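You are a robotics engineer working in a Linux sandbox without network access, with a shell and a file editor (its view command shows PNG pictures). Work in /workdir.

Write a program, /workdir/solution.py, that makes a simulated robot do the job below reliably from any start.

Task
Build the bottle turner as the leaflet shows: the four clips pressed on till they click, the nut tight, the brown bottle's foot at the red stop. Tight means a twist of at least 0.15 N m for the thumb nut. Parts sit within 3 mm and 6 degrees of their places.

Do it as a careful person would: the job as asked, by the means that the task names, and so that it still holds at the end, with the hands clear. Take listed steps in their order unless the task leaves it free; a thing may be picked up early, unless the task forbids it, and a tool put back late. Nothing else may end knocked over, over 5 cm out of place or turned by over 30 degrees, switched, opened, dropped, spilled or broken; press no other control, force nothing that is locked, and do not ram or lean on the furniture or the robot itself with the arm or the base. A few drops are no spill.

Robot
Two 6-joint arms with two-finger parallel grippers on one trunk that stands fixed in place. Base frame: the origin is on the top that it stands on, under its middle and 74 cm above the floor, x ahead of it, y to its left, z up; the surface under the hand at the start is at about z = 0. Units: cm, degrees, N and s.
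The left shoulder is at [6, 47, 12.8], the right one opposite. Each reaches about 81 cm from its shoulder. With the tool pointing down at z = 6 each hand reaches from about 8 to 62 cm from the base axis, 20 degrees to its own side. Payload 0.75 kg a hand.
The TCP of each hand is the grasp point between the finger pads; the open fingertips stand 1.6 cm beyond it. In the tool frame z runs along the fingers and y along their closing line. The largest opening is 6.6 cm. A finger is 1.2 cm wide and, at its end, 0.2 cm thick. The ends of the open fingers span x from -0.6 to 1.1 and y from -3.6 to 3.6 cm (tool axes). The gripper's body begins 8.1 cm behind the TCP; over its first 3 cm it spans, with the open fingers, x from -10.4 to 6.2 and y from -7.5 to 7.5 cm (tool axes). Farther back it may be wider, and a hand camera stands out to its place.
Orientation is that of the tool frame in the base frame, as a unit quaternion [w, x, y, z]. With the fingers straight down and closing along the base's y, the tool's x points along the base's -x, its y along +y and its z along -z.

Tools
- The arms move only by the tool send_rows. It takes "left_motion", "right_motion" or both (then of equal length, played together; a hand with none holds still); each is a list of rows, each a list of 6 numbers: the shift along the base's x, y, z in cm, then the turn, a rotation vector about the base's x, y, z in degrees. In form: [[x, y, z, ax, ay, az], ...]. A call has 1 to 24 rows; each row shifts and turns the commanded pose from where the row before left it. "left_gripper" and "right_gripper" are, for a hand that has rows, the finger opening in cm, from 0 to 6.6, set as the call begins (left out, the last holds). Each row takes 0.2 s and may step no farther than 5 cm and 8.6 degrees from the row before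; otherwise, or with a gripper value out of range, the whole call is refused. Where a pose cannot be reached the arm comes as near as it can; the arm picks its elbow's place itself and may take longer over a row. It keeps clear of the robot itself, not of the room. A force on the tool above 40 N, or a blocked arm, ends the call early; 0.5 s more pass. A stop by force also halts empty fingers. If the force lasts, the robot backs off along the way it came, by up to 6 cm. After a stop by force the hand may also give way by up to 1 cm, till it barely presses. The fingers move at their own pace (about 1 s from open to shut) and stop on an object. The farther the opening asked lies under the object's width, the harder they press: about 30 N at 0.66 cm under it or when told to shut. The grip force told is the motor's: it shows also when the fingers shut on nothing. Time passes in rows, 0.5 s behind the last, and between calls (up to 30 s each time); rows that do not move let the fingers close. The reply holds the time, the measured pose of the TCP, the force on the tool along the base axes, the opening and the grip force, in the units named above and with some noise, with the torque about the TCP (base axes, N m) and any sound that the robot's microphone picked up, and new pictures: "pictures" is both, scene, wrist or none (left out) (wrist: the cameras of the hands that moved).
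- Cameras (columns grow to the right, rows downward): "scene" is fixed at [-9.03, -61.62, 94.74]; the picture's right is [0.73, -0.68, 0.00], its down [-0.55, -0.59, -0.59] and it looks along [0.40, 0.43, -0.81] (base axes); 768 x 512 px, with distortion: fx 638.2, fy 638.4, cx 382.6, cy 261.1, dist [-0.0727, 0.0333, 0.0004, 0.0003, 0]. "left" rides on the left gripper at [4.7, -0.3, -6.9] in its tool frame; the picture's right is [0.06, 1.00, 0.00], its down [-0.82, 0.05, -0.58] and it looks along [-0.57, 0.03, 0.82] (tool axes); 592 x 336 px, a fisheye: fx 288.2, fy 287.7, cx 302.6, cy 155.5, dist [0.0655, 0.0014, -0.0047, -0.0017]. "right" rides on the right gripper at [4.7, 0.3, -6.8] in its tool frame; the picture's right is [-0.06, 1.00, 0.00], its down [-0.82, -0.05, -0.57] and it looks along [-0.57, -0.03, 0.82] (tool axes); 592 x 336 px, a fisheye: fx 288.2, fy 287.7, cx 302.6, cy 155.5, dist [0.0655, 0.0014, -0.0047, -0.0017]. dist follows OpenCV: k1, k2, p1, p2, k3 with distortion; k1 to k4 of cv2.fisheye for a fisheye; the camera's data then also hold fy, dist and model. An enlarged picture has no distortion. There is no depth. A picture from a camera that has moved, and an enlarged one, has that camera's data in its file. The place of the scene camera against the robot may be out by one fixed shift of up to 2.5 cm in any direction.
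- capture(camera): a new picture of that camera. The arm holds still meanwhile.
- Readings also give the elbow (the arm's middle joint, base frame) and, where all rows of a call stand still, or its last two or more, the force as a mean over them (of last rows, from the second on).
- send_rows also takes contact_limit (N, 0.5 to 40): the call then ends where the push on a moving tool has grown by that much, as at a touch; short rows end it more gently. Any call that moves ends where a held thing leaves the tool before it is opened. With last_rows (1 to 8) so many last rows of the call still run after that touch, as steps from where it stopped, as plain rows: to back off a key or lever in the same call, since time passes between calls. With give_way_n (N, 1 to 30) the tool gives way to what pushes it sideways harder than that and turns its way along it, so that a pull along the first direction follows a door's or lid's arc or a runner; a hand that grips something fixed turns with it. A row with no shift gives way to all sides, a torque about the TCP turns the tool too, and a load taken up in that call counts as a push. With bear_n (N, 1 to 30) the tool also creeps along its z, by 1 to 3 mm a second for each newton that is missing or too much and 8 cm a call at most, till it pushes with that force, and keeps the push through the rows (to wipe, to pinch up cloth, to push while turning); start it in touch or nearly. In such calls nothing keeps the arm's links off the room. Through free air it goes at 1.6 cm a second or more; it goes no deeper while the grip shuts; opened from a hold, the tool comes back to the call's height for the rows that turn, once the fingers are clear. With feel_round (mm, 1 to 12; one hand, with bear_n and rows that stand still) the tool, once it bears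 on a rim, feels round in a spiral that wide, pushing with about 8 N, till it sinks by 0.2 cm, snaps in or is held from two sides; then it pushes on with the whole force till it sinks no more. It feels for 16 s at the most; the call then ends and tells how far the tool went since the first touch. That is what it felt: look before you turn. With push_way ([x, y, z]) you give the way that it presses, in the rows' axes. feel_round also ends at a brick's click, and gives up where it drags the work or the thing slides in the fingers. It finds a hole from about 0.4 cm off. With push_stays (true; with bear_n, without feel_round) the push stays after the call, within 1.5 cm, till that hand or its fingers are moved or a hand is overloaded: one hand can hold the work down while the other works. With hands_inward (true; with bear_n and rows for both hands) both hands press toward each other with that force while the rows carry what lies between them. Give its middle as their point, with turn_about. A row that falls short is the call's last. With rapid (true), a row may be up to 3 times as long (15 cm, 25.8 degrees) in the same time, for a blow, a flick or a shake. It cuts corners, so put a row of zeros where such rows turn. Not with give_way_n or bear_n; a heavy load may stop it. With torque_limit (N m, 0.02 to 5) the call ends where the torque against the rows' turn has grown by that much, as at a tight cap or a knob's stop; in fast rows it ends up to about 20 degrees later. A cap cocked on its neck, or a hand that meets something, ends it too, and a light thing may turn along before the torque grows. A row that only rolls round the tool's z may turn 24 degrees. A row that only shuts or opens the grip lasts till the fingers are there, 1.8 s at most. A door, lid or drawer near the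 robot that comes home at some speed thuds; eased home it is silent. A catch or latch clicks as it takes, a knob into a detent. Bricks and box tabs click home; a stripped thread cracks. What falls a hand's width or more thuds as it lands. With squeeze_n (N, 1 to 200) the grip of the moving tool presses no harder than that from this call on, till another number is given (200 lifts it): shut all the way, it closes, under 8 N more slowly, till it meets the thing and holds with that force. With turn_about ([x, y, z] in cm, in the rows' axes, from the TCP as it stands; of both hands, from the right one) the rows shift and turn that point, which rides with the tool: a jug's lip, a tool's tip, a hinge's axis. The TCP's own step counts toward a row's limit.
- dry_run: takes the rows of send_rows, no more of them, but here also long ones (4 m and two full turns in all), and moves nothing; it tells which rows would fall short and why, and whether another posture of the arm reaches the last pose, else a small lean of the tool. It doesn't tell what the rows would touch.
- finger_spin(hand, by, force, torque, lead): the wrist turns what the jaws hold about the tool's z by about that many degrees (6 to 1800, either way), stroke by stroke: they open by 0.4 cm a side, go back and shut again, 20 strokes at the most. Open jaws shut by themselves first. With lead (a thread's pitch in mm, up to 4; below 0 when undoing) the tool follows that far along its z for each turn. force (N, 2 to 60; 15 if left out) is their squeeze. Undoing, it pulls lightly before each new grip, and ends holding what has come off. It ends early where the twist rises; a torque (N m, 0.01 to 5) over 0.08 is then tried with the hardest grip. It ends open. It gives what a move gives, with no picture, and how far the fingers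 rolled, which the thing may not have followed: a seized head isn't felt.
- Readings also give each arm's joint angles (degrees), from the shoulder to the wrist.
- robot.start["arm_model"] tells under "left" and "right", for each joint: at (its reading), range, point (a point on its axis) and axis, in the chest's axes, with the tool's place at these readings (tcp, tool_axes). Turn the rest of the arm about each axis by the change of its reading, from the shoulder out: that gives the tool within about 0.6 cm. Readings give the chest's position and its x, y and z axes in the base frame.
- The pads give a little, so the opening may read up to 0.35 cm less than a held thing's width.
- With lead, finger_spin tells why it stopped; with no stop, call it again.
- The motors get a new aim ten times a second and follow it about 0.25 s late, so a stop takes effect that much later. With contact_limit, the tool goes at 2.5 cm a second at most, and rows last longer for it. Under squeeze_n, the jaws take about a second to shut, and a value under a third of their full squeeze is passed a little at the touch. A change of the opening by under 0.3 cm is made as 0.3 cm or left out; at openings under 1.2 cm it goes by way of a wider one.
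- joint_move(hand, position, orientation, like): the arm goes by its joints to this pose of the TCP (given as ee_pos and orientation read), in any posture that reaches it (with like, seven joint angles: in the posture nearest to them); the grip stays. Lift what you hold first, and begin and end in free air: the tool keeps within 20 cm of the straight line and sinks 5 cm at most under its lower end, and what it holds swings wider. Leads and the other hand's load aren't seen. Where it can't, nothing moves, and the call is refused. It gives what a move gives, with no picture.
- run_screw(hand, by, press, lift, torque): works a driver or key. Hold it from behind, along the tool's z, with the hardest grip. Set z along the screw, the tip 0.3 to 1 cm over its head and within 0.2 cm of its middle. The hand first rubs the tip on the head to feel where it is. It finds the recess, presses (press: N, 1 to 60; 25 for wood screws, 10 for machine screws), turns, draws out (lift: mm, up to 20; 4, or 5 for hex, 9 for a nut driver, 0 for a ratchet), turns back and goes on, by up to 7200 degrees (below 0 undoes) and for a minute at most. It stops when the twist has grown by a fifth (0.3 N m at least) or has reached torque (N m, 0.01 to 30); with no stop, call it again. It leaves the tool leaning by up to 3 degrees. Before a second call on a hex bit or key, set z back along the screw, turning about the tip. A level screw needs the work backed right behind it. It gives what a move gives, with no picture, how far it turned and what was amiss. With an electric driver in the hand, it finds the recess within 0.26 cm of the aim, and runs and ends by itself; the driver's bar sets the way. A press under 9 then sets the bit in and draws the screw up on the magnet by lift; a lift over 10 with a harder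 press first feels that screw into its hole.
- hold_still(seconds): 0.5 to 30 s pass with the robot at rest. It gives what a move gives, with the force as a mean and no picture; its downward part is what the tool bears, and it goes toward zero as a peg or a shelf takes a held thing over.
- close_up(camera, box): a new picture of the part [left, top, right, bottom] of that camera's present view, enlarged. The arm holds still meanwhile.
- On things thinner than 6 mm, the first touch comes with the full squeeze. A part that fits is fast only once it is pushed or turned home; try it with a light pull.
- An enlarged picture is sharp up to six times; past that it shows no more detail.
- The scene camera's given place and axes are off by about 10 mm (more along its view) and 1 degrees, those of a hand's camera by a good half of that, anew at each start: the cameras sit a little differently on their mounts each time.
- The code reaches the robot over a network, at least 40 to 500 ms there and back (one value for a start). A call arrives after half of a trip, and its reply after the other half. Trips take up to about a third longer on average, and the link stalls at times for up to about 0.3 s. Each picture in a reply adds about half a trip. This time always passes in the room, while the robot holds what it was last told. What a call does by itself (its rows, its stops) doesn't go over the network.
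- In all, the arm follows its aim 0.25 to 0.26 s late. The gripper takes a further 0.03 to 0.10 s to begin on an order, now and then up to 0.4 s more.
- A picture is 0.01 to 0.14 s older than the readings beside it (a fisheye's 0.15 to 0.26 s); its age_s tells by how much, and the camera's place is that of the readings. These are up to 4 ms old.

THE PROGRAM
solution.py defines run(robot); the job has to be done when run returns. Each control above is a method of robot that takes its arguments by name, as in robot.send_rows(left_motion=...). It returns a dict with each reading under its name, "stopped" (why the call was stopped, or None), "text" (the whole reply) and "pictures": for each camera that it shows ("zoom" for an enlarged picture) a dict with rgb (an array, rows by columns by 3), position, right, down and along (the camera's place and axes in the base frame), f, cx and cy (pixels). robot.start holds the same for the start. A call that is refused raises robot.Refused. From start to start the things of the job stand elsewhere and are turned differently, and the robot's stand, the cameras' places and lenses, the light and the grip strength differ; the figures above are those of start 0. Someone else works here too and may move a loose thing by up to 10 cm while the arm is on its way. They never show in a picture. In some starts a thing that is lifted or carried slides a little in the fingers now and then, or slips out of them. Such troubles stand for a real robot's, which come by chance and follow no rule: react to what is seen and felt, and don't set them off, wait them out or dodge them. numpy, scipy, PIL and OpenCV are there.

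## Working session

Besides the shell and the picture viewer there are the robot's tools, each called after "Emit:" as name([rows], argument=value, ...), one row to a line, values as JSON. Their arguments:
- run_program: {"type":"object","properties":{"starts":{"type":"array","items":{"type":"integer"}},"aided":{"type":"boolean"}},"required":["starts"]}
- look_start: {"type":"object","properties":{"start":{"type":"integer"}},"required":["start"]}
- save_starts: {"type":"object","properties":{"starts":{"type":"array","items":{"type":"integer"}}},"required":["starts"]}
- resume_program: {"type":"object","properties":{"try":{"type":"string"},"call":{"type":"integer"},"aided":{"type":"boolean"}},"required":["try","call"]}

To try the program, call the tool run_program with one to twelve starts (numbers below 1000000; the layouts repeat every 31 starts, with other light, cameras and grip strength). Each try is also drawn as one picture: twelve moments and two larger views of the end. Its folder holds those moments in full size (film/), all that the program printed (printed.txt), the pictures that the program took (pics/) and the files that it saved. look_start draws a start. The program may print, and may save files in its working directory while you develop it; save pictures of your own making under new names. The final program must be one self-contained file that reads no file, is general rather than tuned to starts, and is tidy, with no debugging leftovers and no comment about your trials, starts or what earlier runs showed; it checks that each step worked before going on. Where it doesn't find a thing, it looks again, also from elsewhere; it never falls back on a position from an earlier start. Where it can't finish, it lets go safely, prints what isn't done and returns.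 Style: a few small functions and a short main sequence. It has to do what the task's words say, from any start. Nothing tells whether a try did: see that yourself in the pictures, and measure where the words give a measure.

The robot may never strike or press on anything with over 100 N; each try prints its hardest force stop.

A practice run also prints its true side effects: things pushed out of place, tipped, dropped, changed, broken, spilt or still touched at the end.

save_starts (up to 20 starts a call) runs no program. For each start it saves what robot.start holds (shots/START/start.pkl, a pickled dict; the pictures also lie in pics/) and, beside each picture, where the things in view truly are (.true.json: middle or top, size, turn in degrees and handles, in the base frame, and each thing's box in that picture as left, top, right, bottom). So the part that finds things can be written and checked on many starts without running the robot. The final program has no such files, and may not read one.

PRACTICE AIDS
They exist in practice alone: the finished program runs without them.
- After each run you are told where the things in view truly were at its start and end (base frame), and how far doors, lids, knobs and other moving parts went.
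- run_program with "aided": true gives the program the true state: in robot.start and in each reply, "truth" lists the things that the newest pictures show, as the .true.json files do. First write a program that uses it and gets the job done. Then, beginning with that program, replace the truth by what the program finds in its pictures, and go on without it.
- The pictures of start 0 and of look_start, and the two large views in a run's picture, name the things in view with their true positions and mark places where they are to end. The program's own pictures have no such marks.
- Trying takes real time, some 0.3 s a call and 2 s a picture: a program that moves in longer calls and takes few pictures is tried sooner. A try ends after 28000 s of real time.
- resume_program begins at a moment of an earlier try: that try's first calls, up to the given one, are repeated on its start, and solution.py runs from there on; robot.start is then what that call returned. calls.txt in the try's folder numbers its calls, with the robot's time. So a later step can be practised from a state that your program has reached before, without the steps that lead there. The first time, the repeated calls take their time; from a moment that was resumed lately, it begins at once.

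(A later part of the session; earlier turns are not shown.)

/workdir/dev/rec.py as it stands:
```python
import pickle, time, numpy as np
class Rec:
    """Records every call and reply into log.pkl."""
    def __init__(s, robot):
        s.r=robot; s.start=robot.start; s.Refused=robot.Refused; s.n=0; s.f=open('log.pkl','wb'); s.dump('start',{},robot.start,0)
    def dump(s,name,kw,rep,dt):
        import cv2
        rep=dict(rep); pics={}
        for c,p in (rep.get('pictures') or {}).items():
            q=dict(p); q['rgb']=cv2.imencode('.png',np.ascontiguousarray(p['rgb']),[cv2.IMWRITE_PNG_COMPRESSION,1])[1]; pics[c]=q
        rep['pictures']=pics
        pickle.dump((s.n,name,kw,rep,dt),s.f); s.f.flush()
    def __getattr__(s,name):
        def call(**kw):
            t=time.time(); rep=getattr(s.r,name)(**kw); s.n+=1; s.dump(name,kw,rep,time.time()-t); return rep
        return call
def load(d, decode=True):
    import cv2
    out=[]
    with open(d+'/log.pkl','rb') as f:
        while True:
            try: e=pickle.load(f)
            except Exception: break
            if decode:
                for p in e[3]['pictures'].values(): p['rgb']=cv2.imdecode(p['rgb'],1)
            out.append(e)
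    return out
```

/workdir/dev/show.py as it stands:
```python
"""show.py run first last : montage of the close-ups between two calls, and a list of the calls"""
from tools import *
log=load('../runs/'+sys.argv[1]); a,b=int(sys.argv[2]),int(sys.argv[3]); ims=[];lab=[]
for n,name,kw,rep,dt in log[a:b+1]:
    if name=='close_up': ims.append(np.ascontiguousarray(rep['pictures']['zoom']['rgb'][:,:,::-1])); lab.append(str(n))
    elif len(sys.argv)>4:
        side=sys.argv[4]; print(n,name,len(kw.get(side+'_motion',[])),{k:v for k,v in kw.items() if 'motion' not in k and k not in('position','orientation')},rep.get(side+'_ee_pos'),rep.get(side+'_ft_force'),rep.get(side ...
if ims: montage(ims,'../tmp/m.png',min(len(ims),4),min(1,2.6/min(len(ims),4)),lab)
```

View /workdir/tmp/m.png

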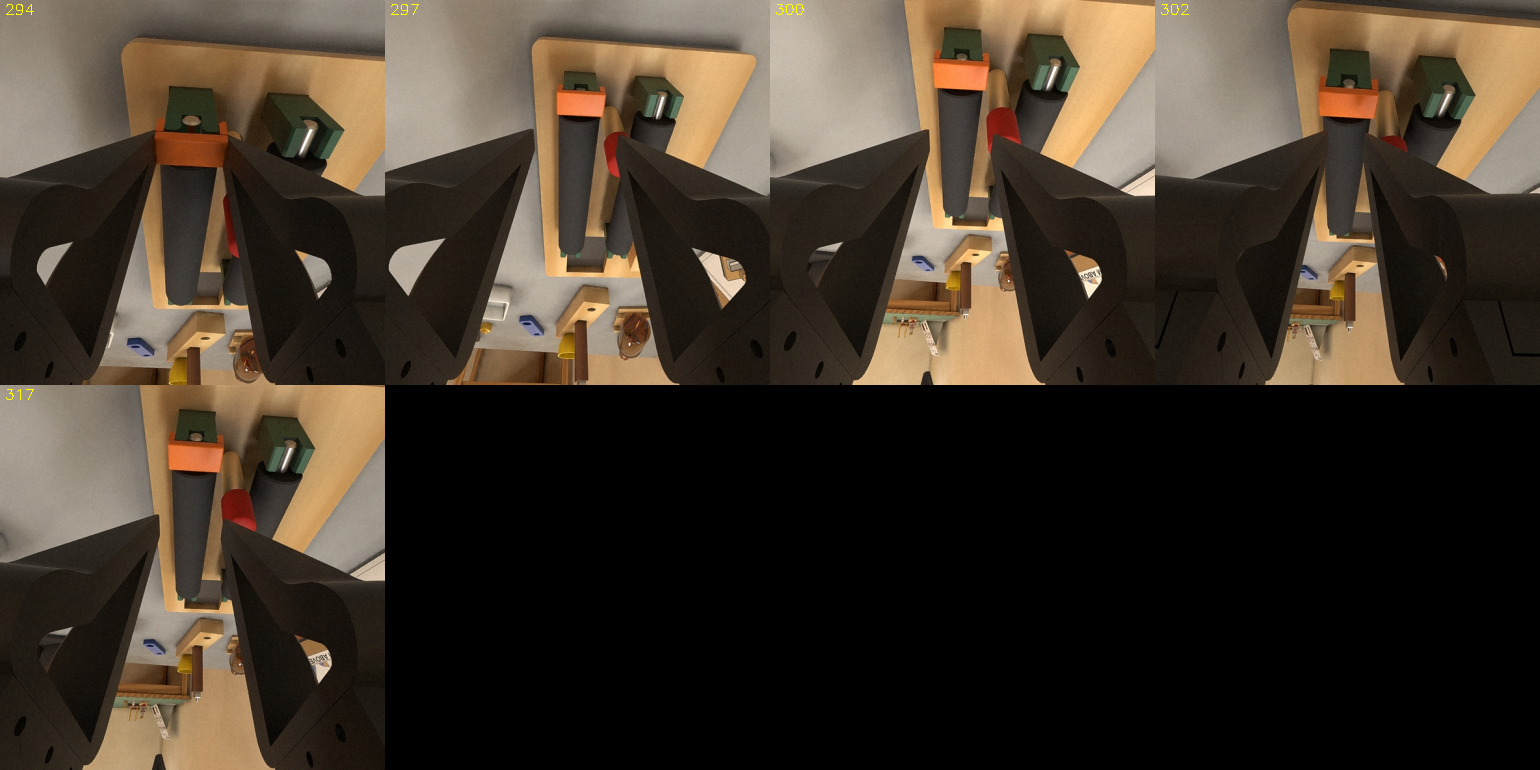

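```bash
cd /workdir && for r in runs/036_* runs/032_* runs/031_*; do echo "-- $r"; awk '/== insert clip/{m=0} /^  sink/{s=$0} /^in /{ if (ins) {print "   last sink:", s; ins=0}} /== insert clip/{ins=1} /^  press/{p=$0; if ($0 ~ /snap/) print p}' $r/out.txt | sed -E 's/ +/ /g; s/\[ /[/g; s/\b0\././g' | cut -c1-150; done
```

```text
-- runs/036_start25
 last sink: sink 8 [.06 -. -.06 -.11 -.4 .31] [3.3, -2.5, 21.6] 
 press 22 [-.18 .26 -.2 ] [1.1 .39 -.01] [1.5, .6, 21.3] heard: snap
 last sink: sink 8 [.2 .05 -.03 .08 -.57 -.03] [2.3, -3.1, 17.0] 
 press 22 [-.22 .38 -.18] [.81 .84 -.11] [1.6, -1.0, 22.8] heard: snap
 last sink: sink 8 [-.01 -.04 -.1 .15 -.49 .02] [6.1, -10.0, 18.0] 
 press 28 [-.11 .17 -.18] [.46 .52 -.02] [.8, 2.8, 28.9] heard: snap
 last sink: sink 8 [.02 -. .04 .1 -.67 .09] [-8.4, 12.6, 11.6] 
 press 22 [-.1 .17 -.17] [.25 .38 -.01] [-3.2, 4.9, 21.7] heard: snap
-- runs/036_start4
 last sink: sink 8 [.15 -.08 -.1 -.22 -.55 -.22] [1.0, -5.9, 22.4] 
 press 22 [-.16 .39 -.13] [1.02 .53 .08] [-.2, 3.3, 18.9] heard: snap
 last sink: sink 8 [.13 -.08 -.02 .28 -.45 -.03] [-3.4, 6.2, 14.0] 
 press 28 [-.15 .26 -.19] [.93 .58 -.09] [.0, 3.2, 25.3] heard: snap
 last sink: sink 8 [.04 -.05 -.01 -.1 -.72 -.12] [-5.1, 9.8, 10.1] 
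 press 22 [-.01 -.12 -.14] [-.4 .05 .1 ] [-5.5, -9.4, 19.5] heard: snap
 last sink: sink 8 [.06 -.06 .02 -.1 -.23 .03] [-8.7, 16.0, 9.1] 
 press 28 [-.05 -.09 -.18] [-.72 -.12 -.25] [-7.6, -12.2, 25.1] heard: snap
-- runs/036_start42
 last sink: sink 8 [.04 .05 -.13 .26 -.19 .14] [.1, -5.1, 18.9] 
 press 22 [-.07 .3 -.18] [.9 .19 -.26] [-3.8, 6.3, 19.1] heard: snap
 last sink: sink 8 [.09 .01 -.1 .28 -.39 -.04] [3.8, -6.6, 17.6] 
 press 28 [-.06 .32 -.16] [1.14 -.06 -.3 ] [-1.9, 4.2, 25.2] heard: snap
 last sink: sink 8 [.1 .02 -.19 .08 -.49 .05] [7.0, -14.7, 21.1] 
 press 28 [-.06 -.16 -.16] [-.49 .13 .41] [-4.0, -7.0, 25.3] heard: snap
 last sink: sink 8 [.05 .01 .13 -.23 -.29 .02] [-6.6, -8.0, 11.7] 
 press 22 [-.05 -.06 -.13] [-.33 .15 .09] [-6.1, -6.4, 18.3] heard: snap
-- runs/036_start5
 last sink: sink 8 [-.05 .11 -.01 .25 .02 -.13] [.5, -1.3, 13.4] 
 press 28 [-.07 .2 -.18] [.89 -.09 -.56] [2.2, -2.8, 30.9] heard: snap
 last sink: sink 8 [.16 .06 -. .66 -.45 -.09] [4.4, -3.7, 17.7] 
 press 28 [-.06 .13 -.18] [1.01 .1 -.82] [-6.2, 5.5, 23.7] heard: snap
 last sink: sink 8 [-.08 -.01 -.09 .15 .16 .07] [-3.7, 8.8, 10.7] 
 press 22 [-.05 -.02 -.16] [-1.05 .27 .23] [-5.0, -5.7, 21.2] heard: snap
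 last sink: sink 8 [.12 -. -.02 -.17 -.35 .15] [5.2, 6.2, 21.9] 
 press 34 [-.06 -.13 -.21] [-.8 .18 .32] [-4.1, -2.8, 31.6] heard: snap
-- runs/036_start52
 last sink: sink 8 [.06 .06 -.11 .19 -.3 .01] [2.5, -4.6, 18.7] 
 press 22 [-.14 .33 -.17] [.84 .6 -.51] [-1.1, 5.4, 21.3] heard: snap
 last sink: sink 8 [.05 .04 -.07 .18 -.32 .02] [4.1, -5.9, 20.1] 
 press 22 [-.12 .26 -.16] [.93 .41 -.13] [-2.0, 3.2, 20.6] heard: snap
 last sink: sink 8 [.07 .01 -.16 .05 -.28 -.17] [.2, -2.3, 18.3] 
 press 28 [. -.11 -.19] [-.3 -.18 .01] [5.7, 9.2, 26.8] heard: snap
 last sink: sink 8 [.01 .01 -.02 .1 -.15 -.09] [-8.0, 14.6, 12.4] 
 press 22 [-.04 -.16 -.13] [-.39 -.11 .01] [-1.6, -2.7, 21.0] heard: snap
-- runs/036_start9
 last sink: sink 8 [.3 -.01 -.05 .22 -.67 -.2 ] [.1, -2.3, 23.1] 
-- runs/032_start2
 last sink: sink 8 [.12 .06 -. .31 -.21 .31] [.7, -1.2, 20.8] 
 press 28 [-.03 .11 -.17] [.37 .08 -.77] [-1.8, .1, 23.3] heard: snap
 last sink: sink 8 [.06 .02 -.04 .44 -.19 .1 ] [5.3, -5.2, 22.3] 
 press 28 [-.08 .12 -.19] [.49 .09 -.2 ] [-1.2, 1.6, 26.0] heard: snap
 last sink: sink 8 [.1 .01 .08 -.11 -.45 .13] [-3.8, 7.1, 15.3] 
 press 28 [-.05 -.17 -.21] [-1.47 .52 -.05] [-3.5, -11.4, 23.7] heard: snap
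 last sink: sink 8 [.04 -.03 .07 .14 -.17 -.12] [5.2, -10.8, 20.6] 
 press 28 [-.15 -.25 -.2 ] [-.8 .56 .02] [-5.3, -9.4, 24.9] heard: snap
-- runs/032_start22
 last sink: sink 8 [.33 .02 -.19 .38 -.61 -.15] [-1.9, -2.1, 25.0] heard: snap
 last sink: sink 8 [.08 .02 -.02 .4 -.34 .03] [-1.5, 1.5, 19.3] 
 press 28 [-.04 .16 -.16] [.73 -.13 -.22] [.0, 2.6, 30.8] heard: snap
 last sink: sink 8 [.11 -.08 .09 .42 -.37 -.3 ] [2.2, .1, 17.0] 
 press 28 [-.02 .03 -.11] [.25 .08 -. ] [-.3, 3.1, 21.5] heard: snap
 last sink: sink 8 [.1 . .05 .06 -.57 .13] [2.4, -1.3, 18.8] 
 press 28 [-.01 .01 -.14] [.08 .08 . ] [1.7, -3.4, 32.7] heard: snap
-- runs/032_start25
 last sink: sink 8 [.01 .03 -.1 .14 -.37 .09] [3.5, -6.7, 21.4] 
 press 22 [-.2 .41 -.22] [1.18 .76 -.01] [-1.7, 5.4, 21.7] heard: snap
 last sink: sink 8 [.06 .03 -.07 .15 -.44 .18] [1.0, .5, 19.8] 
 press 22 [-.18 .28 -.14] [.7 .65 -.09] [-1.5, 3.4, 20.4] heard: snap
 last sink: sink 8 [-.14 -.03 -.11 .01 -.03 -.3 ] [-3.8, 8.0, 9.0] 
 press 28 [-.1 .24 -.17] [.88 .53 .14] [-3.4, 6.3, 25.0] heard: snap
-- runs/032_start4
 last sink: sink 8 [.24 -.06 -.05 -.1 -.49 -.05] [.9, -5.7, 19.1] 
 press 22 [-.19 .32 -.14] [.85 .5 -.07] [4.0, -1.7, 21.8] heard: snap
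 last sink: sink 8 [.12 -.04 -.04 -.1 -.36 -.06] [2.4, -5.5, 20.5] 
 press 22 [-.16 .35 -.15] [1. .7 .06] [2.4, 2.4, 18.5] heard: snap
 last sink: sink 8 [.19 -.08 -.02 -.07 -.4 .15] [-3.4, 6.6, 12.7] 
 press 28 [-.02 -.09 -.17] [-.74 .17 .26] [-8.4, -13.9, 25.9] heard: snap
-- runs/032_start5
 last sink: sink 8 [-.03 .04 -.08 .24 -.17 .06] [1.5, -2.4, 18.3] 
 press 22 [-.06 .14 -.19] [.73 -.06 -.4 ] [-1.8, -.5, 23.9] heard: snap
 last sink: sink 8 [.03 .02 -.01 .36 -.36 .28] [.6, -1.6, 17.3] 
 press 22 [-.05 .32 -.19] [1.13 -.28 -.04] [-2.0, 3.7, 24.0] heard: snap
 last sink: sink 8 [-.09 -.04 -.03 .2 -.24 .39] [1.2, -2.3, 15.6] 
 press 22 [-.06 -.17 -.17] [-.49 .02 .09] [-3.6, -4.6, 20.6] heard: snap
-- runs/032_start9
 last sink: sink 8 [.19 -.04 -.13 .12 -.51 .52] [1.7, -6.2, 19.6] heard: snap
 last sink: sink 8 [.19 -.01 -.17 .37 -.51 .11] [-1.6, -2.4, 20.1] heard: snap
 last sink: sink 8 [.06 -.06 -.01 .02 -.15 -.05] [1.7, -3.8, 19.0] 
 press 34 [-.03 .07 -.18] [.55 .29 -.08] [-6.9, 11.4, 28.2] heard: snap
-- runs/031_start12
 last sink: sink 8 [.2 .1 -.06 .34 -.54 .27] [3.6, -5.3, 19.9] heard: snap
 last sink: sink 8 [.01 .08 .06 .59 -.27 -.13] [-1.2, 1.7, 16.3] 
 press 22 [-.04 .07 -.16] [.55 .41 -.15] [-6.9, 7.7, 20.8] heard: snap
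 last sink: sink 8 [.2 .05 .09 .16 -.62 .15] [3.0, -4.8, 20.0] 
 press 22 [-.04 -.24 -.44] [-1.24 .37 .01] [-4.9, -10.2, 17.8] heard: snap
 last sink: sink 8 [.23 .06 .2 .09 -.66 .01] [6.1, -11.2, 14.5] 
 press 22 [-.06 .11 -.15] [.31 .33 -.02] [-5.2, 8.7, 22.4] heard: snap
```

```bash
cd /workdir/dev && python3 - <<'E'
from rec import load
import glob,collections
C=collections.Counter()
for d in sorted(glob.glob('/workdir/runs/03[0-6]_*')):
    try: L=load(d,decode=False)
    except Exception: continue
    for n,name,kw,rep,dt in L:
        for line in rep.get('text','').splitlines():
            if 'heard' in line: C[name,line[:60]]+=1
        if 'leant' in rep.get('text',''): print(d,n,'leant')
print(C)
L=load('/workdir/runs/036_start9',decode=False)
for n,name,kw,rep,dt in L[292:297]: print(n,name,{k:v for k,v in rep.items() if k in('clock','left_ee_pos','left_ft_force','left_gripper_width')}, list(rep.keys())[:30] if name=='close_up' else '', rep['text'][:300] if name=='close_up' else '')
E
```

```text
/workdir/runs/032_start5 393 leant
/workdir/runs/032_start5 395 leant
/workdir/runs/032_start5 396 leant
/workdir/runs/032_start5 397 leant
/workdir/runs/032_start5 398 leant
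/workdir/runs/032_start5 399 leant
/workdir/runs/032_start5 400 leant
/workdir/runs/032_start5 401 leant
/workdir/runs/032_start5 402 leant
/workdir/runs/032_start5 403 leant
/workdir/runs/032_start5 404 leant
/workdir/runs/032_start5 405 leant
/workdir/runs/032_start5 406 leant
/workdir/runs/032_start5 407 leant
/workdir/runs/032_start5 408 leant
Counter({('send_rows', 'heard: snap'): 44})
292 send_rows {'clock': 537.6, 'left_ee_pos': [23.41, 18.63, 7.59], 'left_ft_force': [0.8, -0.6, 16.4], 'left_gripper_width': 2.77}  
293 send_rows {'clock': 538.8, 'left_ee_pos': [23.43, 18.61, 7.57], 'left_ft_force': [0.1, -2.3, 23.1], 'left_gripper_width': 2.77}  
294 close_up {} ['stopped', 'text', '1.20 times; it has an f, cx and cy of its own', 'truth', 'pictures'] 1.20 times; it has an f, cx and cy of its own
295 send_rows {'clock': 541.2, 'left_ee_pos': [23.33, 18.74, 6.95], 'left_ft_force': [-0.3, 2.6, -6.1], 'left_gripper_width': 3.66}  
296 send_rows {'clock': 543.4, 'left_ee_pos': [22.95, 19.06, 12.92], 'left_ft_force': [-0.7, 0.6, -7.5], 'left_gripper_width': 3.66}  
```

```bash
cd /workdir && f() { sed -E 's/ +/ /g; s/\[ /[/g; s/\b0\././g' | cut -c1-170; }; grep -B12 -A22 "missed the clip" runs/036_start4/out.txt | f; echo ......; awk '/== take catch pan/{f=1} /== take hopper post/{f=0} f' runs/036_start4/out.txt | grep -v "^held\|^base\|settle" | f | awk 'NR<60'
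```

```text
 touch [-.18 .02 .09 -.03 .49 .02]
 press 6 [-. -.02 .01] [-. -. .] [-1.9, -3.2, 3.9] 
 press 14 [.02 -.02 -.03] [.02 -.16 -.08] [-4.2, -6.5, 14.7] 
 press 22 [-.01 -.12 -.14] [-.4 .05 .1 ] [-5.5, -9.4, 19.5] heard: snap
== SAVED 415 15 mount 745.0 766.0
== take clip left cost 3.6 lean -24 1.4 4.699999999999999 [17.51 45.17 . ] 745.0 415
see .99 .77 124 [-.28 -.05 -.08 .06 .22 .54]
 settle 1 [.07 -.01 .09]
see 1.00 .74 126 [-.05 -.01 -.01 -. .04 .01]
 settle 1 [-.03 -.05 .06]
 settle 1 [-.05 .01 .09]
grip 1.86 [.08 . -.06 .08 -.23 -.19]
Setback: the fingers missed the clip.
== take clip left cost 5.0 lean -30 1.4 4.699999999999999 [17.18 45.12 -.09] 805.4 428
see .90 .71 137 [.01 .11 -.06 .15 . -4.96]
 settle 1 [.17 .09 .1 ]
see .99 .72 151 [.01 -.01 .08 .07 .01 -.12]
 settle 1 [-.05 -.05 -.11]
 settle 1 [.06 .03 -. ]
grip 1.3 [-.05 .04 -.02 .08 .02 -.03]
== set down clip [16. 27. .]
held .69 .72 218 [-.42 -.04 -.18 -.45 .62 .98] 
 settle 1 [-. -.12 .06]
 sink 0 [. .01 .36 .05 -.23 -.24] [2.7, -1.5, 4.4] 
 sink 0 [-.01 .04 .07 .06 -.15 .01] [1.9, -1.6, 4.4] 
 sink 0 [-.02 .05 -.21 .21 -.1 .14] [3.1, -.1, 8.1] 
 sink 0 [.01 .02 -.25 -.02 -.52 -.45] [.0, 4.3, 17.2] 
 sink 4 [.04 .01 -.27 -.01 -.72 -.28] [5.2, .4, 29.2] 
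== take clip left cost 1.2 lean 6 2.9 4.5 [16. 27. .] 858.5 450
see .97 .72 251 [.09 -.08 -.09 -.11 -.05 -.04]
 settle 1 [.06 -.03 .03]
see .78 .62 315 [-.03 -.04 -.02 -.13 . -.13]
 settle 1 [-.1 -.07 -. ]
 settle 1 [-.03 .05 -.01]
grip 2.76 [.05 -.03 .01 .06 .04 .14]
......
== take catch pan right cost .4 lean 0 5.6 6.6 [13.25 -14.76 . ] 940.5 498
see .98 .85 1421 [.7 -.32 -.1 -.41 -.02 -.71]
see .84 .76 1620 [.03 -. .04 -.14 .06 -.01]
grip 5.49 [-.05 .03 .12 -.08 -.25 -.17]
== insert catch pan effort .3 507
 hover [-.14 -.14 3.14 -. .01 .05]
 hover [-.02 -.01 2.53 .2 .06 .09]
 hover [.07 -.03 1.67 -.14 -.41 -.05]
 sink 0 [.01 -.01 1.44 -.25 .08 -.14] [-2.8, -3.8, 1.4] 
 sink 0 [.05 -.05 1.26 -.32 .18 .11] [3.0, 4.6, 8.9] 
 sink 0 [.07 -.06 1.23 -.34 .01 .11] [.2, .2, 8.6] 
 sink 4 [.05 -.1 1.09 -.43 -.06 .12] [2.3, 2.5, 10.7] 
 sink 8 [-.12 -.08 .58 -.16 .16 .12] [3.9, 3.8, 13.3] 
 sink 0 [-.12 -.07 .57 -.16 .16 .12] [2.4, -1.4, 15.3] 
 sink 4 [-.09 -.1 .57 -.34 .01 .12] [2.6, .5, 17.6] 
 sink 8 [-.08 -.11 .57 -.34 .01 .12] [-.7, -4.3, 17.9] 
 sink 0 [-.04 -.11 .58 -.43 -.06 .12] [-.5, -4.3, 13.3] 
 sink 4 [-.03 -.12 .59 -.43 -.06 -.04] [-2.7, -6.2, 13.1] 
 sink 8 [-.01 -.14 .58 -.43 -.06 .12] [-2.5, -6.1, 18.2] 
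 sink 12 [.01 -.15 .53 -.52 -.13 .12] [6.7, 6.8, 24.3] 
 sink 16 [-.01 -.16 .53 -.61 -.2 .13] [6.2, 6.2, 29.1] 
in [.36 -.04 .56 -.1 -7.86 .43]
 hover [.02 .01 3.28 -.11 .17 -.01]
 hover [-.06 .03 2.13 -.01 . .03]
 hover [-.03 .01 1.53 .04 .03 .15]
 sink 0 [. -.02 1.25 .02 -.14 .07] [3.3, 3.3, 9.9] 
 sink 0 [.01 -.04 1.23 -.15 -.12 .01] [1.8, 2.6, 12.8] 
 sink 4 [.04 -.1 1.03 -.35 -.27 -.22] [1.3, 1.0, 8.9] 
 sink 0 [.02 -.08 .9 -.33 -.27 -.06] [4.0, 5.4, 9.0] 
 sink 4 [.01 -.12 .79 -.31 -.26 .27] [2.4, 2.8, 11.3] 
 sink 8 [-.04 -.09 .62 -.23 -.2 .1 ] [-3.4, -10.7, 14.1] 
 sink 0 [-.02 -.1 .62 -.23 -.2 .1 ] [-1.3, -4.4, 10.1] 
 sink 4 [-.01 -.1 .62 -.32 -.27 .11] [3.2, 3.8, 15.3] 
 sink 8 [-.01 -.09 .62 -.32 -.27 .11] [-3.8, -7.4, 14.0] 
 sink 0 [-.01 -.09 .63 -.24 -.2 -.06] [-6.1, -9.8, 4.1] 
 sink 4 [-. -.09 .62 -.33 -.26 .03] [3.1, 5.2, 15.4] 
 sink 8 [-. -.09 .62 -.32 -.27 .11] [-4.9, -13.4, 13.5] 
 sink 12 [.02 -.09 .61 -.25 -.36 .1 ] [.0, -3.4, 18.9] 
 sink 16 [.02 -.09 .59 -.26 -.36 -.06] [4.6, 2.9, 23.7] 
in [.41 .02 .59 -.41 -7.77 .61]
 hover [.2 -.08 3.04 -.09 .05 -.03]
 hover [.01 .07 2.38 -.11 -.03 -.26]
 hover [.06 .05 1.69 -.05 -.2 -.01]
 sink 0 [-.04 .02 1.4 -.02 -.02 .07] [-4.1, -5.9, 1.4] 
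 sink 0 [-.02 .01 1.28 -.02 -.03 .07] [3.1, 3.6, 8.5] 
 sink 4 [-.02 . 1.23 -.01 -.03 .07] [3.1, 5.4, 17.4] 
 sink 8 [-.01 -. 1.23 -.03 -.18 .08] [.8, -.2, 18.2] 
in [.22 .11 1.16 -.24 -.32 .15]
 hover [-.09 -.22 3.3 -.19 -.32 .04]
 hover [-.24 -.04 2.14 .03 .1 -.19]
 hover [-.27 . 1.49 .01 .26 -.02]
 sink 0 [.06 -.07 1.58 -.34 -.02 .04] [1.1, 3.5, 3.4] 
 sink 0 [.01 -.02 1.28 -.08 .19 -. ] [-.7, -3.9, 4.8] 
 sink 0 [.01 -.02 1.27 -.08 .19 -. ] [.6, -.2, 9.1] 
 sink 4 [.01 -.05 1.2 -.09 .03 . ] [3.1, 4.4, 18.0] 
 sink 8 [.03 -.05 1.19 -.17 -.2 .18] [5.9, 9.4, 21.4] 
in [.05 .07 1.15 -.2 -.29 .23]
 hover [.05 .28 3.1 -.04 -.15 .03]
 hover [-.09 .14 2.16 .25 .56 .02]
```

```bash
cd /workdir && f() { sed -E 's/ +/ /g; s/\[ /[/g; s/\b0\././g' | cut -c1-170; }; awk '/== take catch pan/{f=1} /== take hopper post/{f=0} f' runs/036_start4/out.txt | grep -v "sink\|hover" | f | awk 'NR<45 || /^in|==|Setb|final/'; grep -n "take catch\|insert catch" runs/036_start4/out.txt | f
```

```text
== take catch pan right cost .4 lean 0 5.6 6.6 [13.25 -14.76 . ] 940.5 498
see .98 .85 1421 [.7 -.32 -.1 -.41 -.02 -.71]
 settle 1 [-.01 -.02 -.08]
see .84 .76 1620 [.03 -. .04 -.14 .06 -.01]
 settle 1 [-.02 -.01 .03]
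 settle 1 [-. .05 -.12]
grip 5.49 [-.05 .03 .12 -.08 -.25 -.17]
== insert catch pan effort .3 507
held .70 .70 1613 [.05 -.01 -.11 -.34 -.23 .03] 
base .99 .98 .42 .02 [-.14 .01 .15 .29 .34 -.12]
held .74 .74 1614 [.01 .01 -. -.17 .06 -.01] 
base .99 .98 .38 .02 [.02 -.02 .13 .29 .31 -.03]
held .72 .72 1614 [. . -. -.06 .01 .01] 
base .99 .98 .37 .02 [.02 -.03 .11 .26 .33 -.01]
 settle 0 [-.02 -.08 -.02]
held .68 .71 1641 [-.28 .01 -.09 -.49 -7.77 -.2 ] 
base .99 .98 .28 .02 [.04 .02 .14 .27 .33 -.07]
in [.36 -.04 .56 -.1 -7.86 .43]
held .73 .73 1637 [-.01 . .01 -.05 -.36 .04] 
base .99 .97 .39 .02 [-.07 -.01 .09 .21 .56 .07]
held .75 .74 1637 [. . . -.03 .03 -.02] 
base 1.00 .98 .35 .02 [.01 . .07 .21 .55 -.02]
 settle 0 [.01 .03 .12]
held .69 .72 1664 [-.26 -. -.1 .12 -7.56 -.4 ] 
base .99 .97 .33 .02 [.05 -.01 .08 .18 .58 -.07]
in [.41 .02 .59 -.41 -7.77 .61]
held .76 .76 1668 [-. -. -.01 -.01 -.65 .06] 
base 1.00 .98 .32 .01 [-.06 .01 .06 .17 .72 .09]
held .78 .77 1664 [. . -. -.08 .01 .01] 
base .99 .97 .31 .01 [-.02 -.03 .05 .17 .75 -.04]
 settle 0 [.04 .06 -.04]
held .77 .77 1667 [-.02 . -. .11 -.29 -.02] 
base .99 .97 .34 .01 [.03 -. .06 .16 .8 -.01]
in [.22 .11 1.16 -.24 -.32 .15]
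held .77 .76 1668 [-. -. -.01 . -.15 .03] 
base .99 .97 .30 .01 [-.05 .01 .07 .18 .69 .04]
held .76 .76 1668 [-. -. . .07 -.06 .04] 
base .99 .97 .29 .01 [.01 -.01 .05 .16 .76 -.04]
 settle 2 [.06 -.09 -.12]
held .77 .77 1671 [-.01 . -. -. -.26 -.05] 
base .99 .97 .34 .01 [.04 -. .06 .16 .8 -.01]
in [.05 .07 1.15 -.2 -.29 .23]
held .76 .76 1673 [. -. -.01 .04 -.05 .01] 
base 1.00 .97 .31 .01 [-.01 -. -.01 .14 .71 -.02]
in [.23 .13 1.16 -.37 -.32 .17]
in [.07 -.15 1.09 -.83 -.33 .02]
in [.47 .01 .57 -.31 -6.73 .4 ]
in [.04 .01 .52 .02 .01 -.19]
== set down catch pan [16. -9. .]
Setback: the catch pan didn't go in.
== take catch pan right cost .4 lean 0 5.6 6.6 [16. -9. .] 1137.7 648
== insert catch pan effort .4 657
in [.39 .01 .57 -.04 -7.91 .34]
in [.07 .03 -.07 -.16 -.2 .11]
final .88 .82 1438 [-.04 -.02 -.05 -.01 .01 .03]
== SAVED 700 18 mount 916.3 1209.1
458:== take catch pan right cost .4 lean 0 5.6 6.6 [13.25 -14.76 . ] 940.5 498
465:== insert catch pan effort .3 507
629:== take catch pan right cost .4 lean 0 5.6 6.6 [16. -9. .] 1137.7 648
636:== insert catch pan effort .4 657
```

```bash
cd /workdir/dev && cat tr.py; cat ov.py; python3 show.py 036_start4 507 532 >/dev/null
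```

```text
"""tr.py RUN a b name : true pose of a thing in the base's frame, at each picture"""
from aid import *
from rec import load
log=load('../runs/'+sys.argv[1],False); a,b=int(sys.argv[2]),int(sys.argv[3]); B=None
for n,name,kw,rep,dt in log:
    T=rep.get('truth') or []
    for t in T:
        if t['name']=='turner base': B=frame([*t['centre'][:2],0],[0,0,t['yaw']])
    if a<=n<=b and (name=='close_up' or len(sys.argv)>5):
        for t in T:
            if sys.argv[4] in t['name']: print(n,name,apply(inv(B),t['centre']),t['yaw'],t['tilt'],t['foot_top_z'],tw(B)[[0,1,5]])
"""ov.py RUN call call ... : close-ups with the outlines of the fits that the program made on them (needs fits.pkl)"""
from aid import *
from tools import overlay,montage,load
run=sys.argv[1]; want=[int(a) for a in sys.argv[2:] if a.isdigit()]; crop=[a for a in sys.argv[2:] if a.startswith('c')]
log={e[0]:e for e in load('../runs/'+run,False)}; F={}
with open('../runs/%s/fits.pkl'%run,'rb') as f:
    while True:
        try: n,name,cam,pose,score,cast=pickle.load(f)
        except Exception: break
        F.setdefault(n,{}); old=F[n].get(name)
        if old is None or score>old[2]+.07: F[n][name]=(cam,pose,score,cast)
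ims=[];lab=[]
for n in want:
    while log[n][1]!='close_up': n+=1
    d=dict(log[n][3]['pictures']['zoom']); d['rgb']=cv2.imdecode(d['rgb'],1); fs=F.get(n,{})
    cam,_,_,cast=next(iter(fs.values())) if fs else (np.eye(4),0,0,(0,0)); P=Picture(d,cam,cast)
    items=[(ALL[k].shape,v[1]) for k,v in fs.items() if not(crop and k in('base','leaflet'))]
    ims.append(overlay(P,items,3,int(crop[0][1:])) if crop else overlay(P,items,1)); lab.append(str(n))
montage(ims,'../tmp/m.png',min(len(ims),4 if crop else 3),1 if crop else min(1,2.3/min(len(ims),3)),lab)
```

```bash
cd /workdir/dev && python3 tr.py 036_start4 507 580 pan; python3 ov.py 036_start4 509 513 526 552
```

```text
511 close_up [10.01 -1.97  7.8 ] -80.0 0 [6.3, 9.4] [ 33.3   2.6 -80. ]
513 close_up [10.01 -1.97  5.8 ] -80.0 0 [4.3, 7.4] [ 33.3   2.6 -80. ]
515 close_up [ 9.88 -2.15  5.2 ] -80.0 0 [3.7, 6.7] [ 33.3   2.6 -80. ]
530 close_up [ 9.8  -2.03  3.3 ] -80.0 8 [1.2, 5.4] [ 33.3   2.6 -80. ]
533 close_up [ 9.89 -2.05  6.  ] -80.0 0 [4.5, 7.5] [ 33.3   2.6 -80. ]
535 close_up [ 9.98 -2.17  4.8 ] -80.0 0 [3.3, 6.4] [ 33.3   2.6 -80. ]
551 close_up [ 9.8  -2.03  3.3 ] -80.0 8 [1.2, 5.5] [ 33.3   2.6 -80. ]
554 close_up [ 9.71 -1.92  5.8 ] -81.0 0 [4.3, 7.3] [ 33.3   2.6 -80. ]
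556 close_up [ 9.88 -2.15  5.  ] -81.0 1 [3.5, 6.6] [ 33.3   2.6 -80. ]
562 close_up [ 9.78 -2.13  3.9 ] -80.0 0 [2.4, 5.4] [ 33.3   2.6 -80. ]
565 close_up [10.03 -1.87  6.  ] -80.0 0 [4.5, 7.5] [ 33.3   2.6 -80. ]
567 close_up [10.09 -2.08  4.8 ] -81.0 1 [3.2, 6.4] [ 33.3   2.6 -80. ]
576 close_up [ 9.99 -2.07  3.9 ] -80.0 0 [2.4, 5.4] [ 33.3   2.6 -80. ]
579 close_up [ 9.84 -2.34  5.8 ] -81.0 0 [4.2, 7.3] [ 33.3   2.6 -80. ]
```

View /workdir/tmp/m.png

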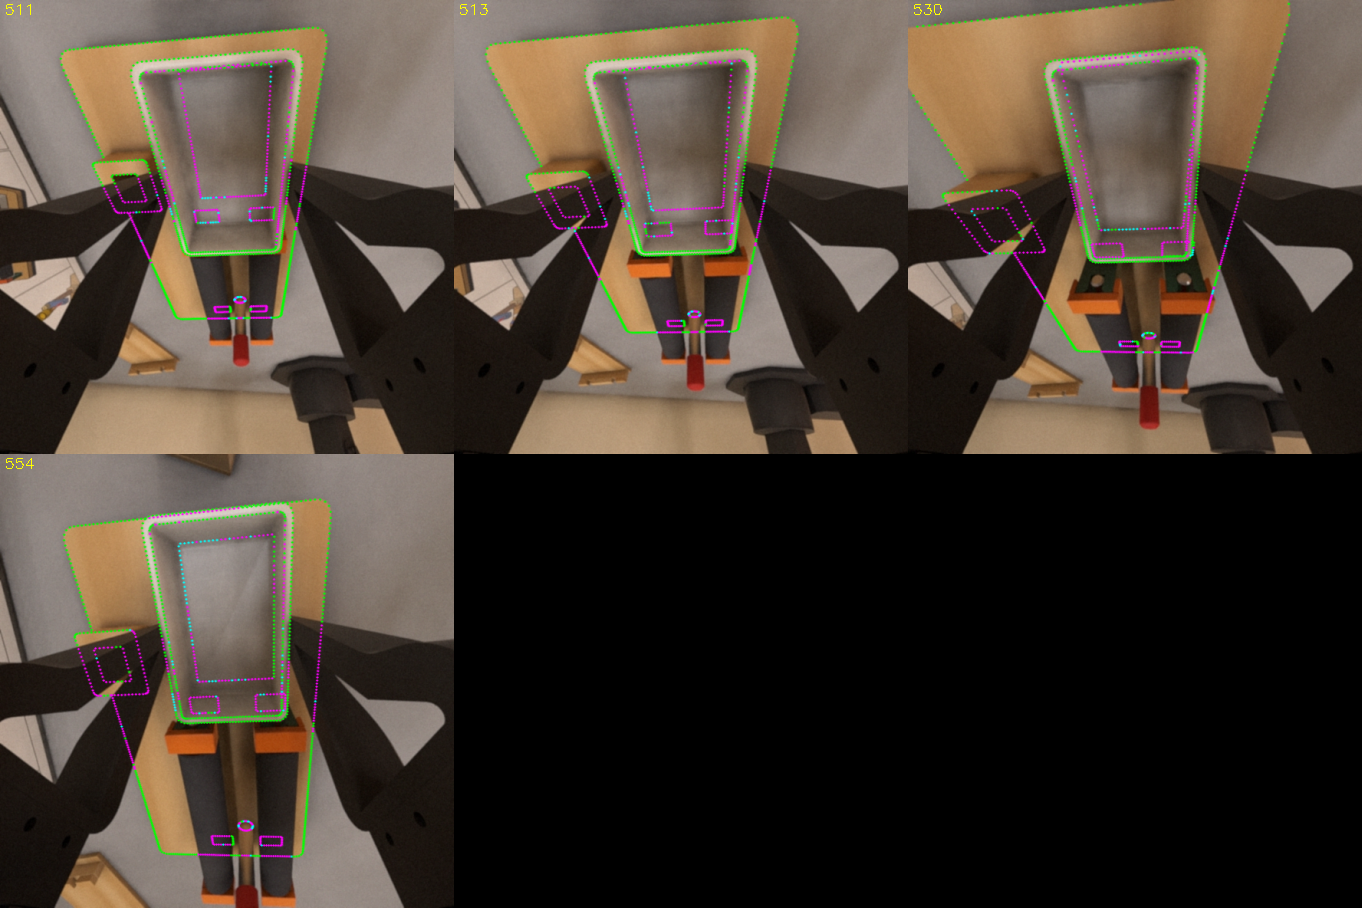

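```bash
cd /workdir && f() { sed -E 's/ +/ /g; s/\[ /[/g; s/\b0\././g' | cut -c1-170; }; grep -B8 -A6 "held up" runs/036_start4/out.txt | f; echo ....; grep "^== take thumb\|== set down th\|== insert thumb" runs/036_start5/out.txt | f; echo ....; awk '/== take hopper arm/{f=1} /== tighten/{f=0} f' runs/036_start25/out.txt | grep -v "settle\|hover" | f
```

```text
 stroke [-.16 -.03 .12 .22 .06 60. ] .04 3.6 
base .94 .94 .15 .05 [. .08 .37 .7 .14 -.01]
host .89 .78 556 .04 [-. -.23 .08 7.12 .09 .28]
 settle 2 [-.05 .07 .07]
 stroke [-.11 -.27 -.19 .08 -.06 -60.01] .01 2.39 
 stroke [-.15 .08 .09 .04 .01 59.99] .04 3.6 
base .86 .87 .16 .04 [-.05 -.05 .39 .74 .22 . ]
host .89 .79 575 .04 [-.02 -.23 .09 7.16 .01 .27]
Setback: the hand was held up on its way.
== tighten cost .8 lean 18 1043
base .93 .88 .22 .04 [.02 -.06 .37 .68 .24 .17]
host .92 .82 558 .04 [-.02 -.26 .06 6.9 -.08 .19]
 settle 3 [.01 -.08 .04]
 stroke [.03 -.34 -.38 -.09 .35 -60.12] .01 2.33 
 stroke [-.1 -.03 .19 -.2 .04 60.06] .00 3.63 
....
== take thumb nut right cost 2.1 lean -24 2.5 4.1 [18.37 -49.17 . ] 1108.1 728
== set down thumb nut [24. -36. .]
== take thumb nut right cost .3 lean 0 2.5 4.1 [24. -36. .] 1166.7 750
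== insert thumb nut effort .1 761
....
== take hopper arm right cost 2.6 lean 24 3 4.6 [27.19 -42.05 .6 ] 1045.0 593
see 1.00 .98 556 [.1 .33 -.07 .1 -.06 -.25]
see 1.00 .96 675 [. -.02 .02 .01 -.05 -.04]
grip 2.92 [-.14 -.02 .11 .12 -.4 .26]
== insert hopper arm effort 1.1 607
held .92 .93 773 [.19 .01 -.13 .08 -.48 -.24] 
base .97 .97 .19 .09 [.14 .17 .01 -.04 -.06 -.21]
host .91 .79 76 .09 [-.01 .01 . -.18 .06 -.26]
held .94 .94 767 [. .01 -. -.01 -.55 -.01] 
base 1.00 1.00 .09 .15 [-.02 .17 . .08 . .04]
host .00 .00 0 .26 [. . . . . .]
held .94 .95 768 [. -. -. -.01 -.02 .01] 
base 1.00 1.00 .09 .15 [.01 .02 -. -.01 -.03 -. ]
host .00 .00 0 .26 [. . . . . .]
 sink 0 [-.01 .14 1.57 -.03 -.09 -.03] [12.3, 19.0, 4.1] 
 sink 0 [-.03 .05 1.3 -.25 -.01 -.13] [13.1, 18.5, 4.9] 
 sink 0 [-.04 -.01 .7 -.37 -.03 .09] [12.3, 19.4, 3.2] 
 sink 0 [-.06 -.02 .33 -.37 -.01 -.03] [12.2, 19.4, 3.4] 
 sink 0 [-.09 . -.03 -.34 .1 -.01] [13.3, 18.5, 3.1] 
 sink 0 [-.08 . -.03 -.2 .21 -.11] [12.4, 17.7, 4.8] 
 sink 4 [-.1 -.09 -.14 -.01 .03 -.03] [2.4, 2.6, .0] 
 sink 8 [-.09 -.27 -.51 -.72 .05 .07] [-2.2, -3.7, 2.0] 
held .85 .87 836 [-.44 -. -.42 -.15 -3.24 .18] 
base 1.00 1.00 .10 .16 [-.01 -. -.01 -.02 -.02 .01]
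host .00 .00 0 .27 [. . . . . .]
in [-.09 -.05 -.06 2.54 .18 -.17]
base 1.00 1.00 .15 .15 [.04 -.05 . -.03 -.03 -.05]
host .00 .00 0 .27 [. . . . . .]
final .95 .94 605 [.08 -.13 .09 7.23 .14 -.15]
== SAVED 634 21 mount 859.6 1119.8
== take thumb nut right cost 4.1 lean 48 2.5 4.1 [19.78 -40.05 . ] 1119.8 634
see .86 .75 159 [-.19 .56 .08 -.02 .25 -1.53]
see .82 .72 195 [.02 -.03 .02 -.01 .19 -.58]
grip 2.31 [.07 .01 .07 .18 .23 -.02]
== insert thumb nut effort .5 644
held .78 .77 100 [-.1 . -.08 -.11 -1.5 .2 ] 
base .67 .71 .11 .17 [-.24 -.45 -.07 -.34 .18 .52]
host .91 .78 899 .04 [-.23 -.12 .04 6.85 -.69 .02]
held .73 .74 157 [.28 -.01 .22 -.03 2.02 -.2 ] 
base .91 .93 .05 .30 [.08 -.04 -.04 -.11 .01 -.29]
host .89 .76 936 .04 [-.45 -.07 .03 6.59 -1.05 .54]
held .72 .72 157 [.01 -.01 -.02 -.08 .1 -.15] 
base .00 .00 .00 .43 [. . . . . .]
host .91 .77 994 .05 [-.38 -.03 .02 6.63 -1.05 .01]
 sink 0 [-.04 .04 .88 -.3 -.12 .09] [17.9, 14.5, 2.1] 
 sink 4 [-.25 .04 .1 -.13 .77 .16] [-7.3, -4.9, -1.8] 
 sink 0 [-.12 -. .06 -.2 -.66 -.02] [15.0, 10.3, 5.9] 
 sink 4 [-.28 -.02 .07 -.38 .01 .11] [-11.1, -9.3, 1.5] 
held .71 .73 156 [-.1 -.01 .16 -.07 .25 . ] 
base .00 .00 .00 .43 [. . . . . .]
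host .94 .80 826 .06 [-.38 .02 .01 6.32 -.88 -.04]
in [-.17 .1 -.02 -.45 .32 .18]
 stroke [.08 -.01 .53 .32 -.37 -59.32] .02 2.31 
base .00 .00 .00 .44 [. . . . . .]
host .94 .86 359 .12 [-.18 .31 .13 7.52 .12 -.55]
final .54 .42 159 [.29 .03 -.25 -7.55 -.48 .04]
base .99 .98 .26 .07 [.22 .3 -.09 -.17 -.05 -.41]
host .92 .86 581 .03 [-.03 -.07 -.06 7.02 -.36 -.08]
final .83 .56 106 [-.44 -.46 -.24 13.79 -.57 -.31]
Setback: the thumb nut didn't stay in its place.
== take thumb nut left cost 2.0 lean 36 2.5 4.1 [43.17 2.46 14.18] 859.6 670
see .55 .44 187 [-.06 -.36 .33 -.07 -.34 -3.21]
see .53 .48 214 [-.12 -.02 .05 -.19 -.07 -.85]
grip 2.39 [.05 .06 -.01 -.09 .01 .08]
== insert thumb nut effort .3 683
held .58 .64 165 [-.1 -.05 .05 .51 -6.1 -.65] [.55 .16 -.33 .34 -2.94 .29]
base .00 .00 .00 .43 [. . . . . .]
host .90 .84 428 .03 [.19 .09 .06 2.32 .09 -.99]
held .59 .60 161 [-.03 -.02 .06 .42 -.88 -.49] 
base .97 .98 .04 .17 [.23 .01 .03 .02 -.12 -.13]
host .94 .85 555 .05 [.14 -.03 . 4.61 .1 -.39]
held .62 .63 164 [.01 -.01 -.02 .23 .13 -.28] 
base 1.00 1.00 .07 .17 [.03 -.02 -. -.02 -.03 -.02]
host .94 .90 512 .04 [.11 -.07 .12 7.06 .05 . ]
 sink 0 [.06 .06 .28 .03 .13 .02] [11.6, -22.2, 5.1] 
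 sink 0 [.07 .04 .12 -.14 .14 .23] [8.1, -15.9, 2.5] 
 sink 0 [.06 .05 .12 -.37 .02 .2 ] [12.2, -20.9, 5.3] 
 sink 4 [.09 .01 .07 -.47 -.07 .07] [-9.0, 17.0, 4.0] 
held .58 .56 163 [-.01 .01 .01 .33 -.18 -.47] 
base 1.00 1.00 .08 .17 [-.01 . -.01 -.01 -.02 .01]
host .92 .92 512 .04 [.15 -.23 .09 7.08 .27 . ]
in [.28 .04 .14 -1.09 -.37 .26]
 stroke [.03 -.09 .36 .02 -.39 -59.86] -.05 2.39 
base .89 .89 .09 .07 [-.01 -.29 -.01 -.31 -.36 .5 ]
host .98 .85 471 .07 [.07 -.26 .12 7.46 .33 -.7 ]
final .85 .74 205 [-.01 -. -.08 1.63 .41 .2 ]
== SAVED 700 22 tighten 1277.1 1228.2
```

```bash
cd /workdir && for r in runs/036_* runs/032_*; do echo -n "$r: "; awk '/^== insert/{if(k)printf "%s:%d ",k,n; k=$3; if($3=="hopper"&&$4!="effort")k=$4; n=0} /^in /{n++} END{printf "%s:%d\n",k,n}' $r/out.txt; done
```

```text
runs/036_start25: bearing:1 bearing:1 bearing:1 bearing:1 stop:2 roller:1 roller:1 clip:1 clip:1 clip:1 clip:1 catch:1 post:1 bottle:1 arm:1 thumb:1 thumb:1 hopper:1
runs/036_start4: bearing:1 bearing:1 bearing:1 bearing:1 stop:1 roller:1 roller:1 clip:1 clip:1 clip:1 clip:1 catch:8 catch:2 post:1 bottle:6 arm:6 thumb:1 hopper:1
runs/036_start42: bearing:1 bearing:1 bearing:1 bearing:1 stop:1 roller:1 roller:1 clip:1 clip:1 clip:1 clip:1 catch:3 post:1 bottle:1 arm:1 thumb:1 hopper:2
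runs/036_start5: bearing:2 bearing:1 bearing:1 bearing:1 stop:1 roller:1 roller:1 clip:1 clip:1 clip:1 clip:1 catch:3 post:1 bottle:1 arm:3 thumb:1 hopper:2
runs/036_start52: bearing:1 bearing:1 bearing:1 bearing:1 stop:1 roller:1 roller:1 clip:1 clip:1 clip:1 clip:1 catch:6 post:1 bottle:2 arm:1 thumb:1 hopper:1
runs/036_start9: bearing:1 bearing:1 bearing:1 bearing:1 stop:1 roller:1 roller:1 clip:1
runs/032_start2: bearing:1 bearing:1 bearing:1 bearing:1 stop:1 roller:1 roller:1 clip:1 clip:1 clip:1 clip:1 catch:1 post:1 bottle:1 arm:1 thumb:1 hopper:1
runs/032_start22: bearing:1 bearing:1 bearing:1 bearing:1 stop:1 roller:1 roller:1 clip:1 clip:1 clip:1 clip:1 catch:1 post:1 bottle:0 bottle:0 bottle:0 bottle:0 bottle:0 bottle:0 bottle:0 bottle:0
runs/032_start25: bearing:1 bearing:1 bearing:1 bearing:1 stop:5 roller:1 roller:1 clip:1 clip:1 clip:1
runs/032_start4: bearing:1 bearing:1 bearing:1 bearing:1 stop:2 roller:1 roller:1 clip:1 clip:1 clip:1
runs/032_start5: bearing:1 bearing:1 bearing:1 bearing:1 stop:2 roller:1 roller:1 clip:1 clip:1 clip:1
runs/032_start9: bearing:2 bearing:1 bearing:1 bearing:1 stop:1 roller:1 roller:1 clip:1 clip:1 clip:1
```

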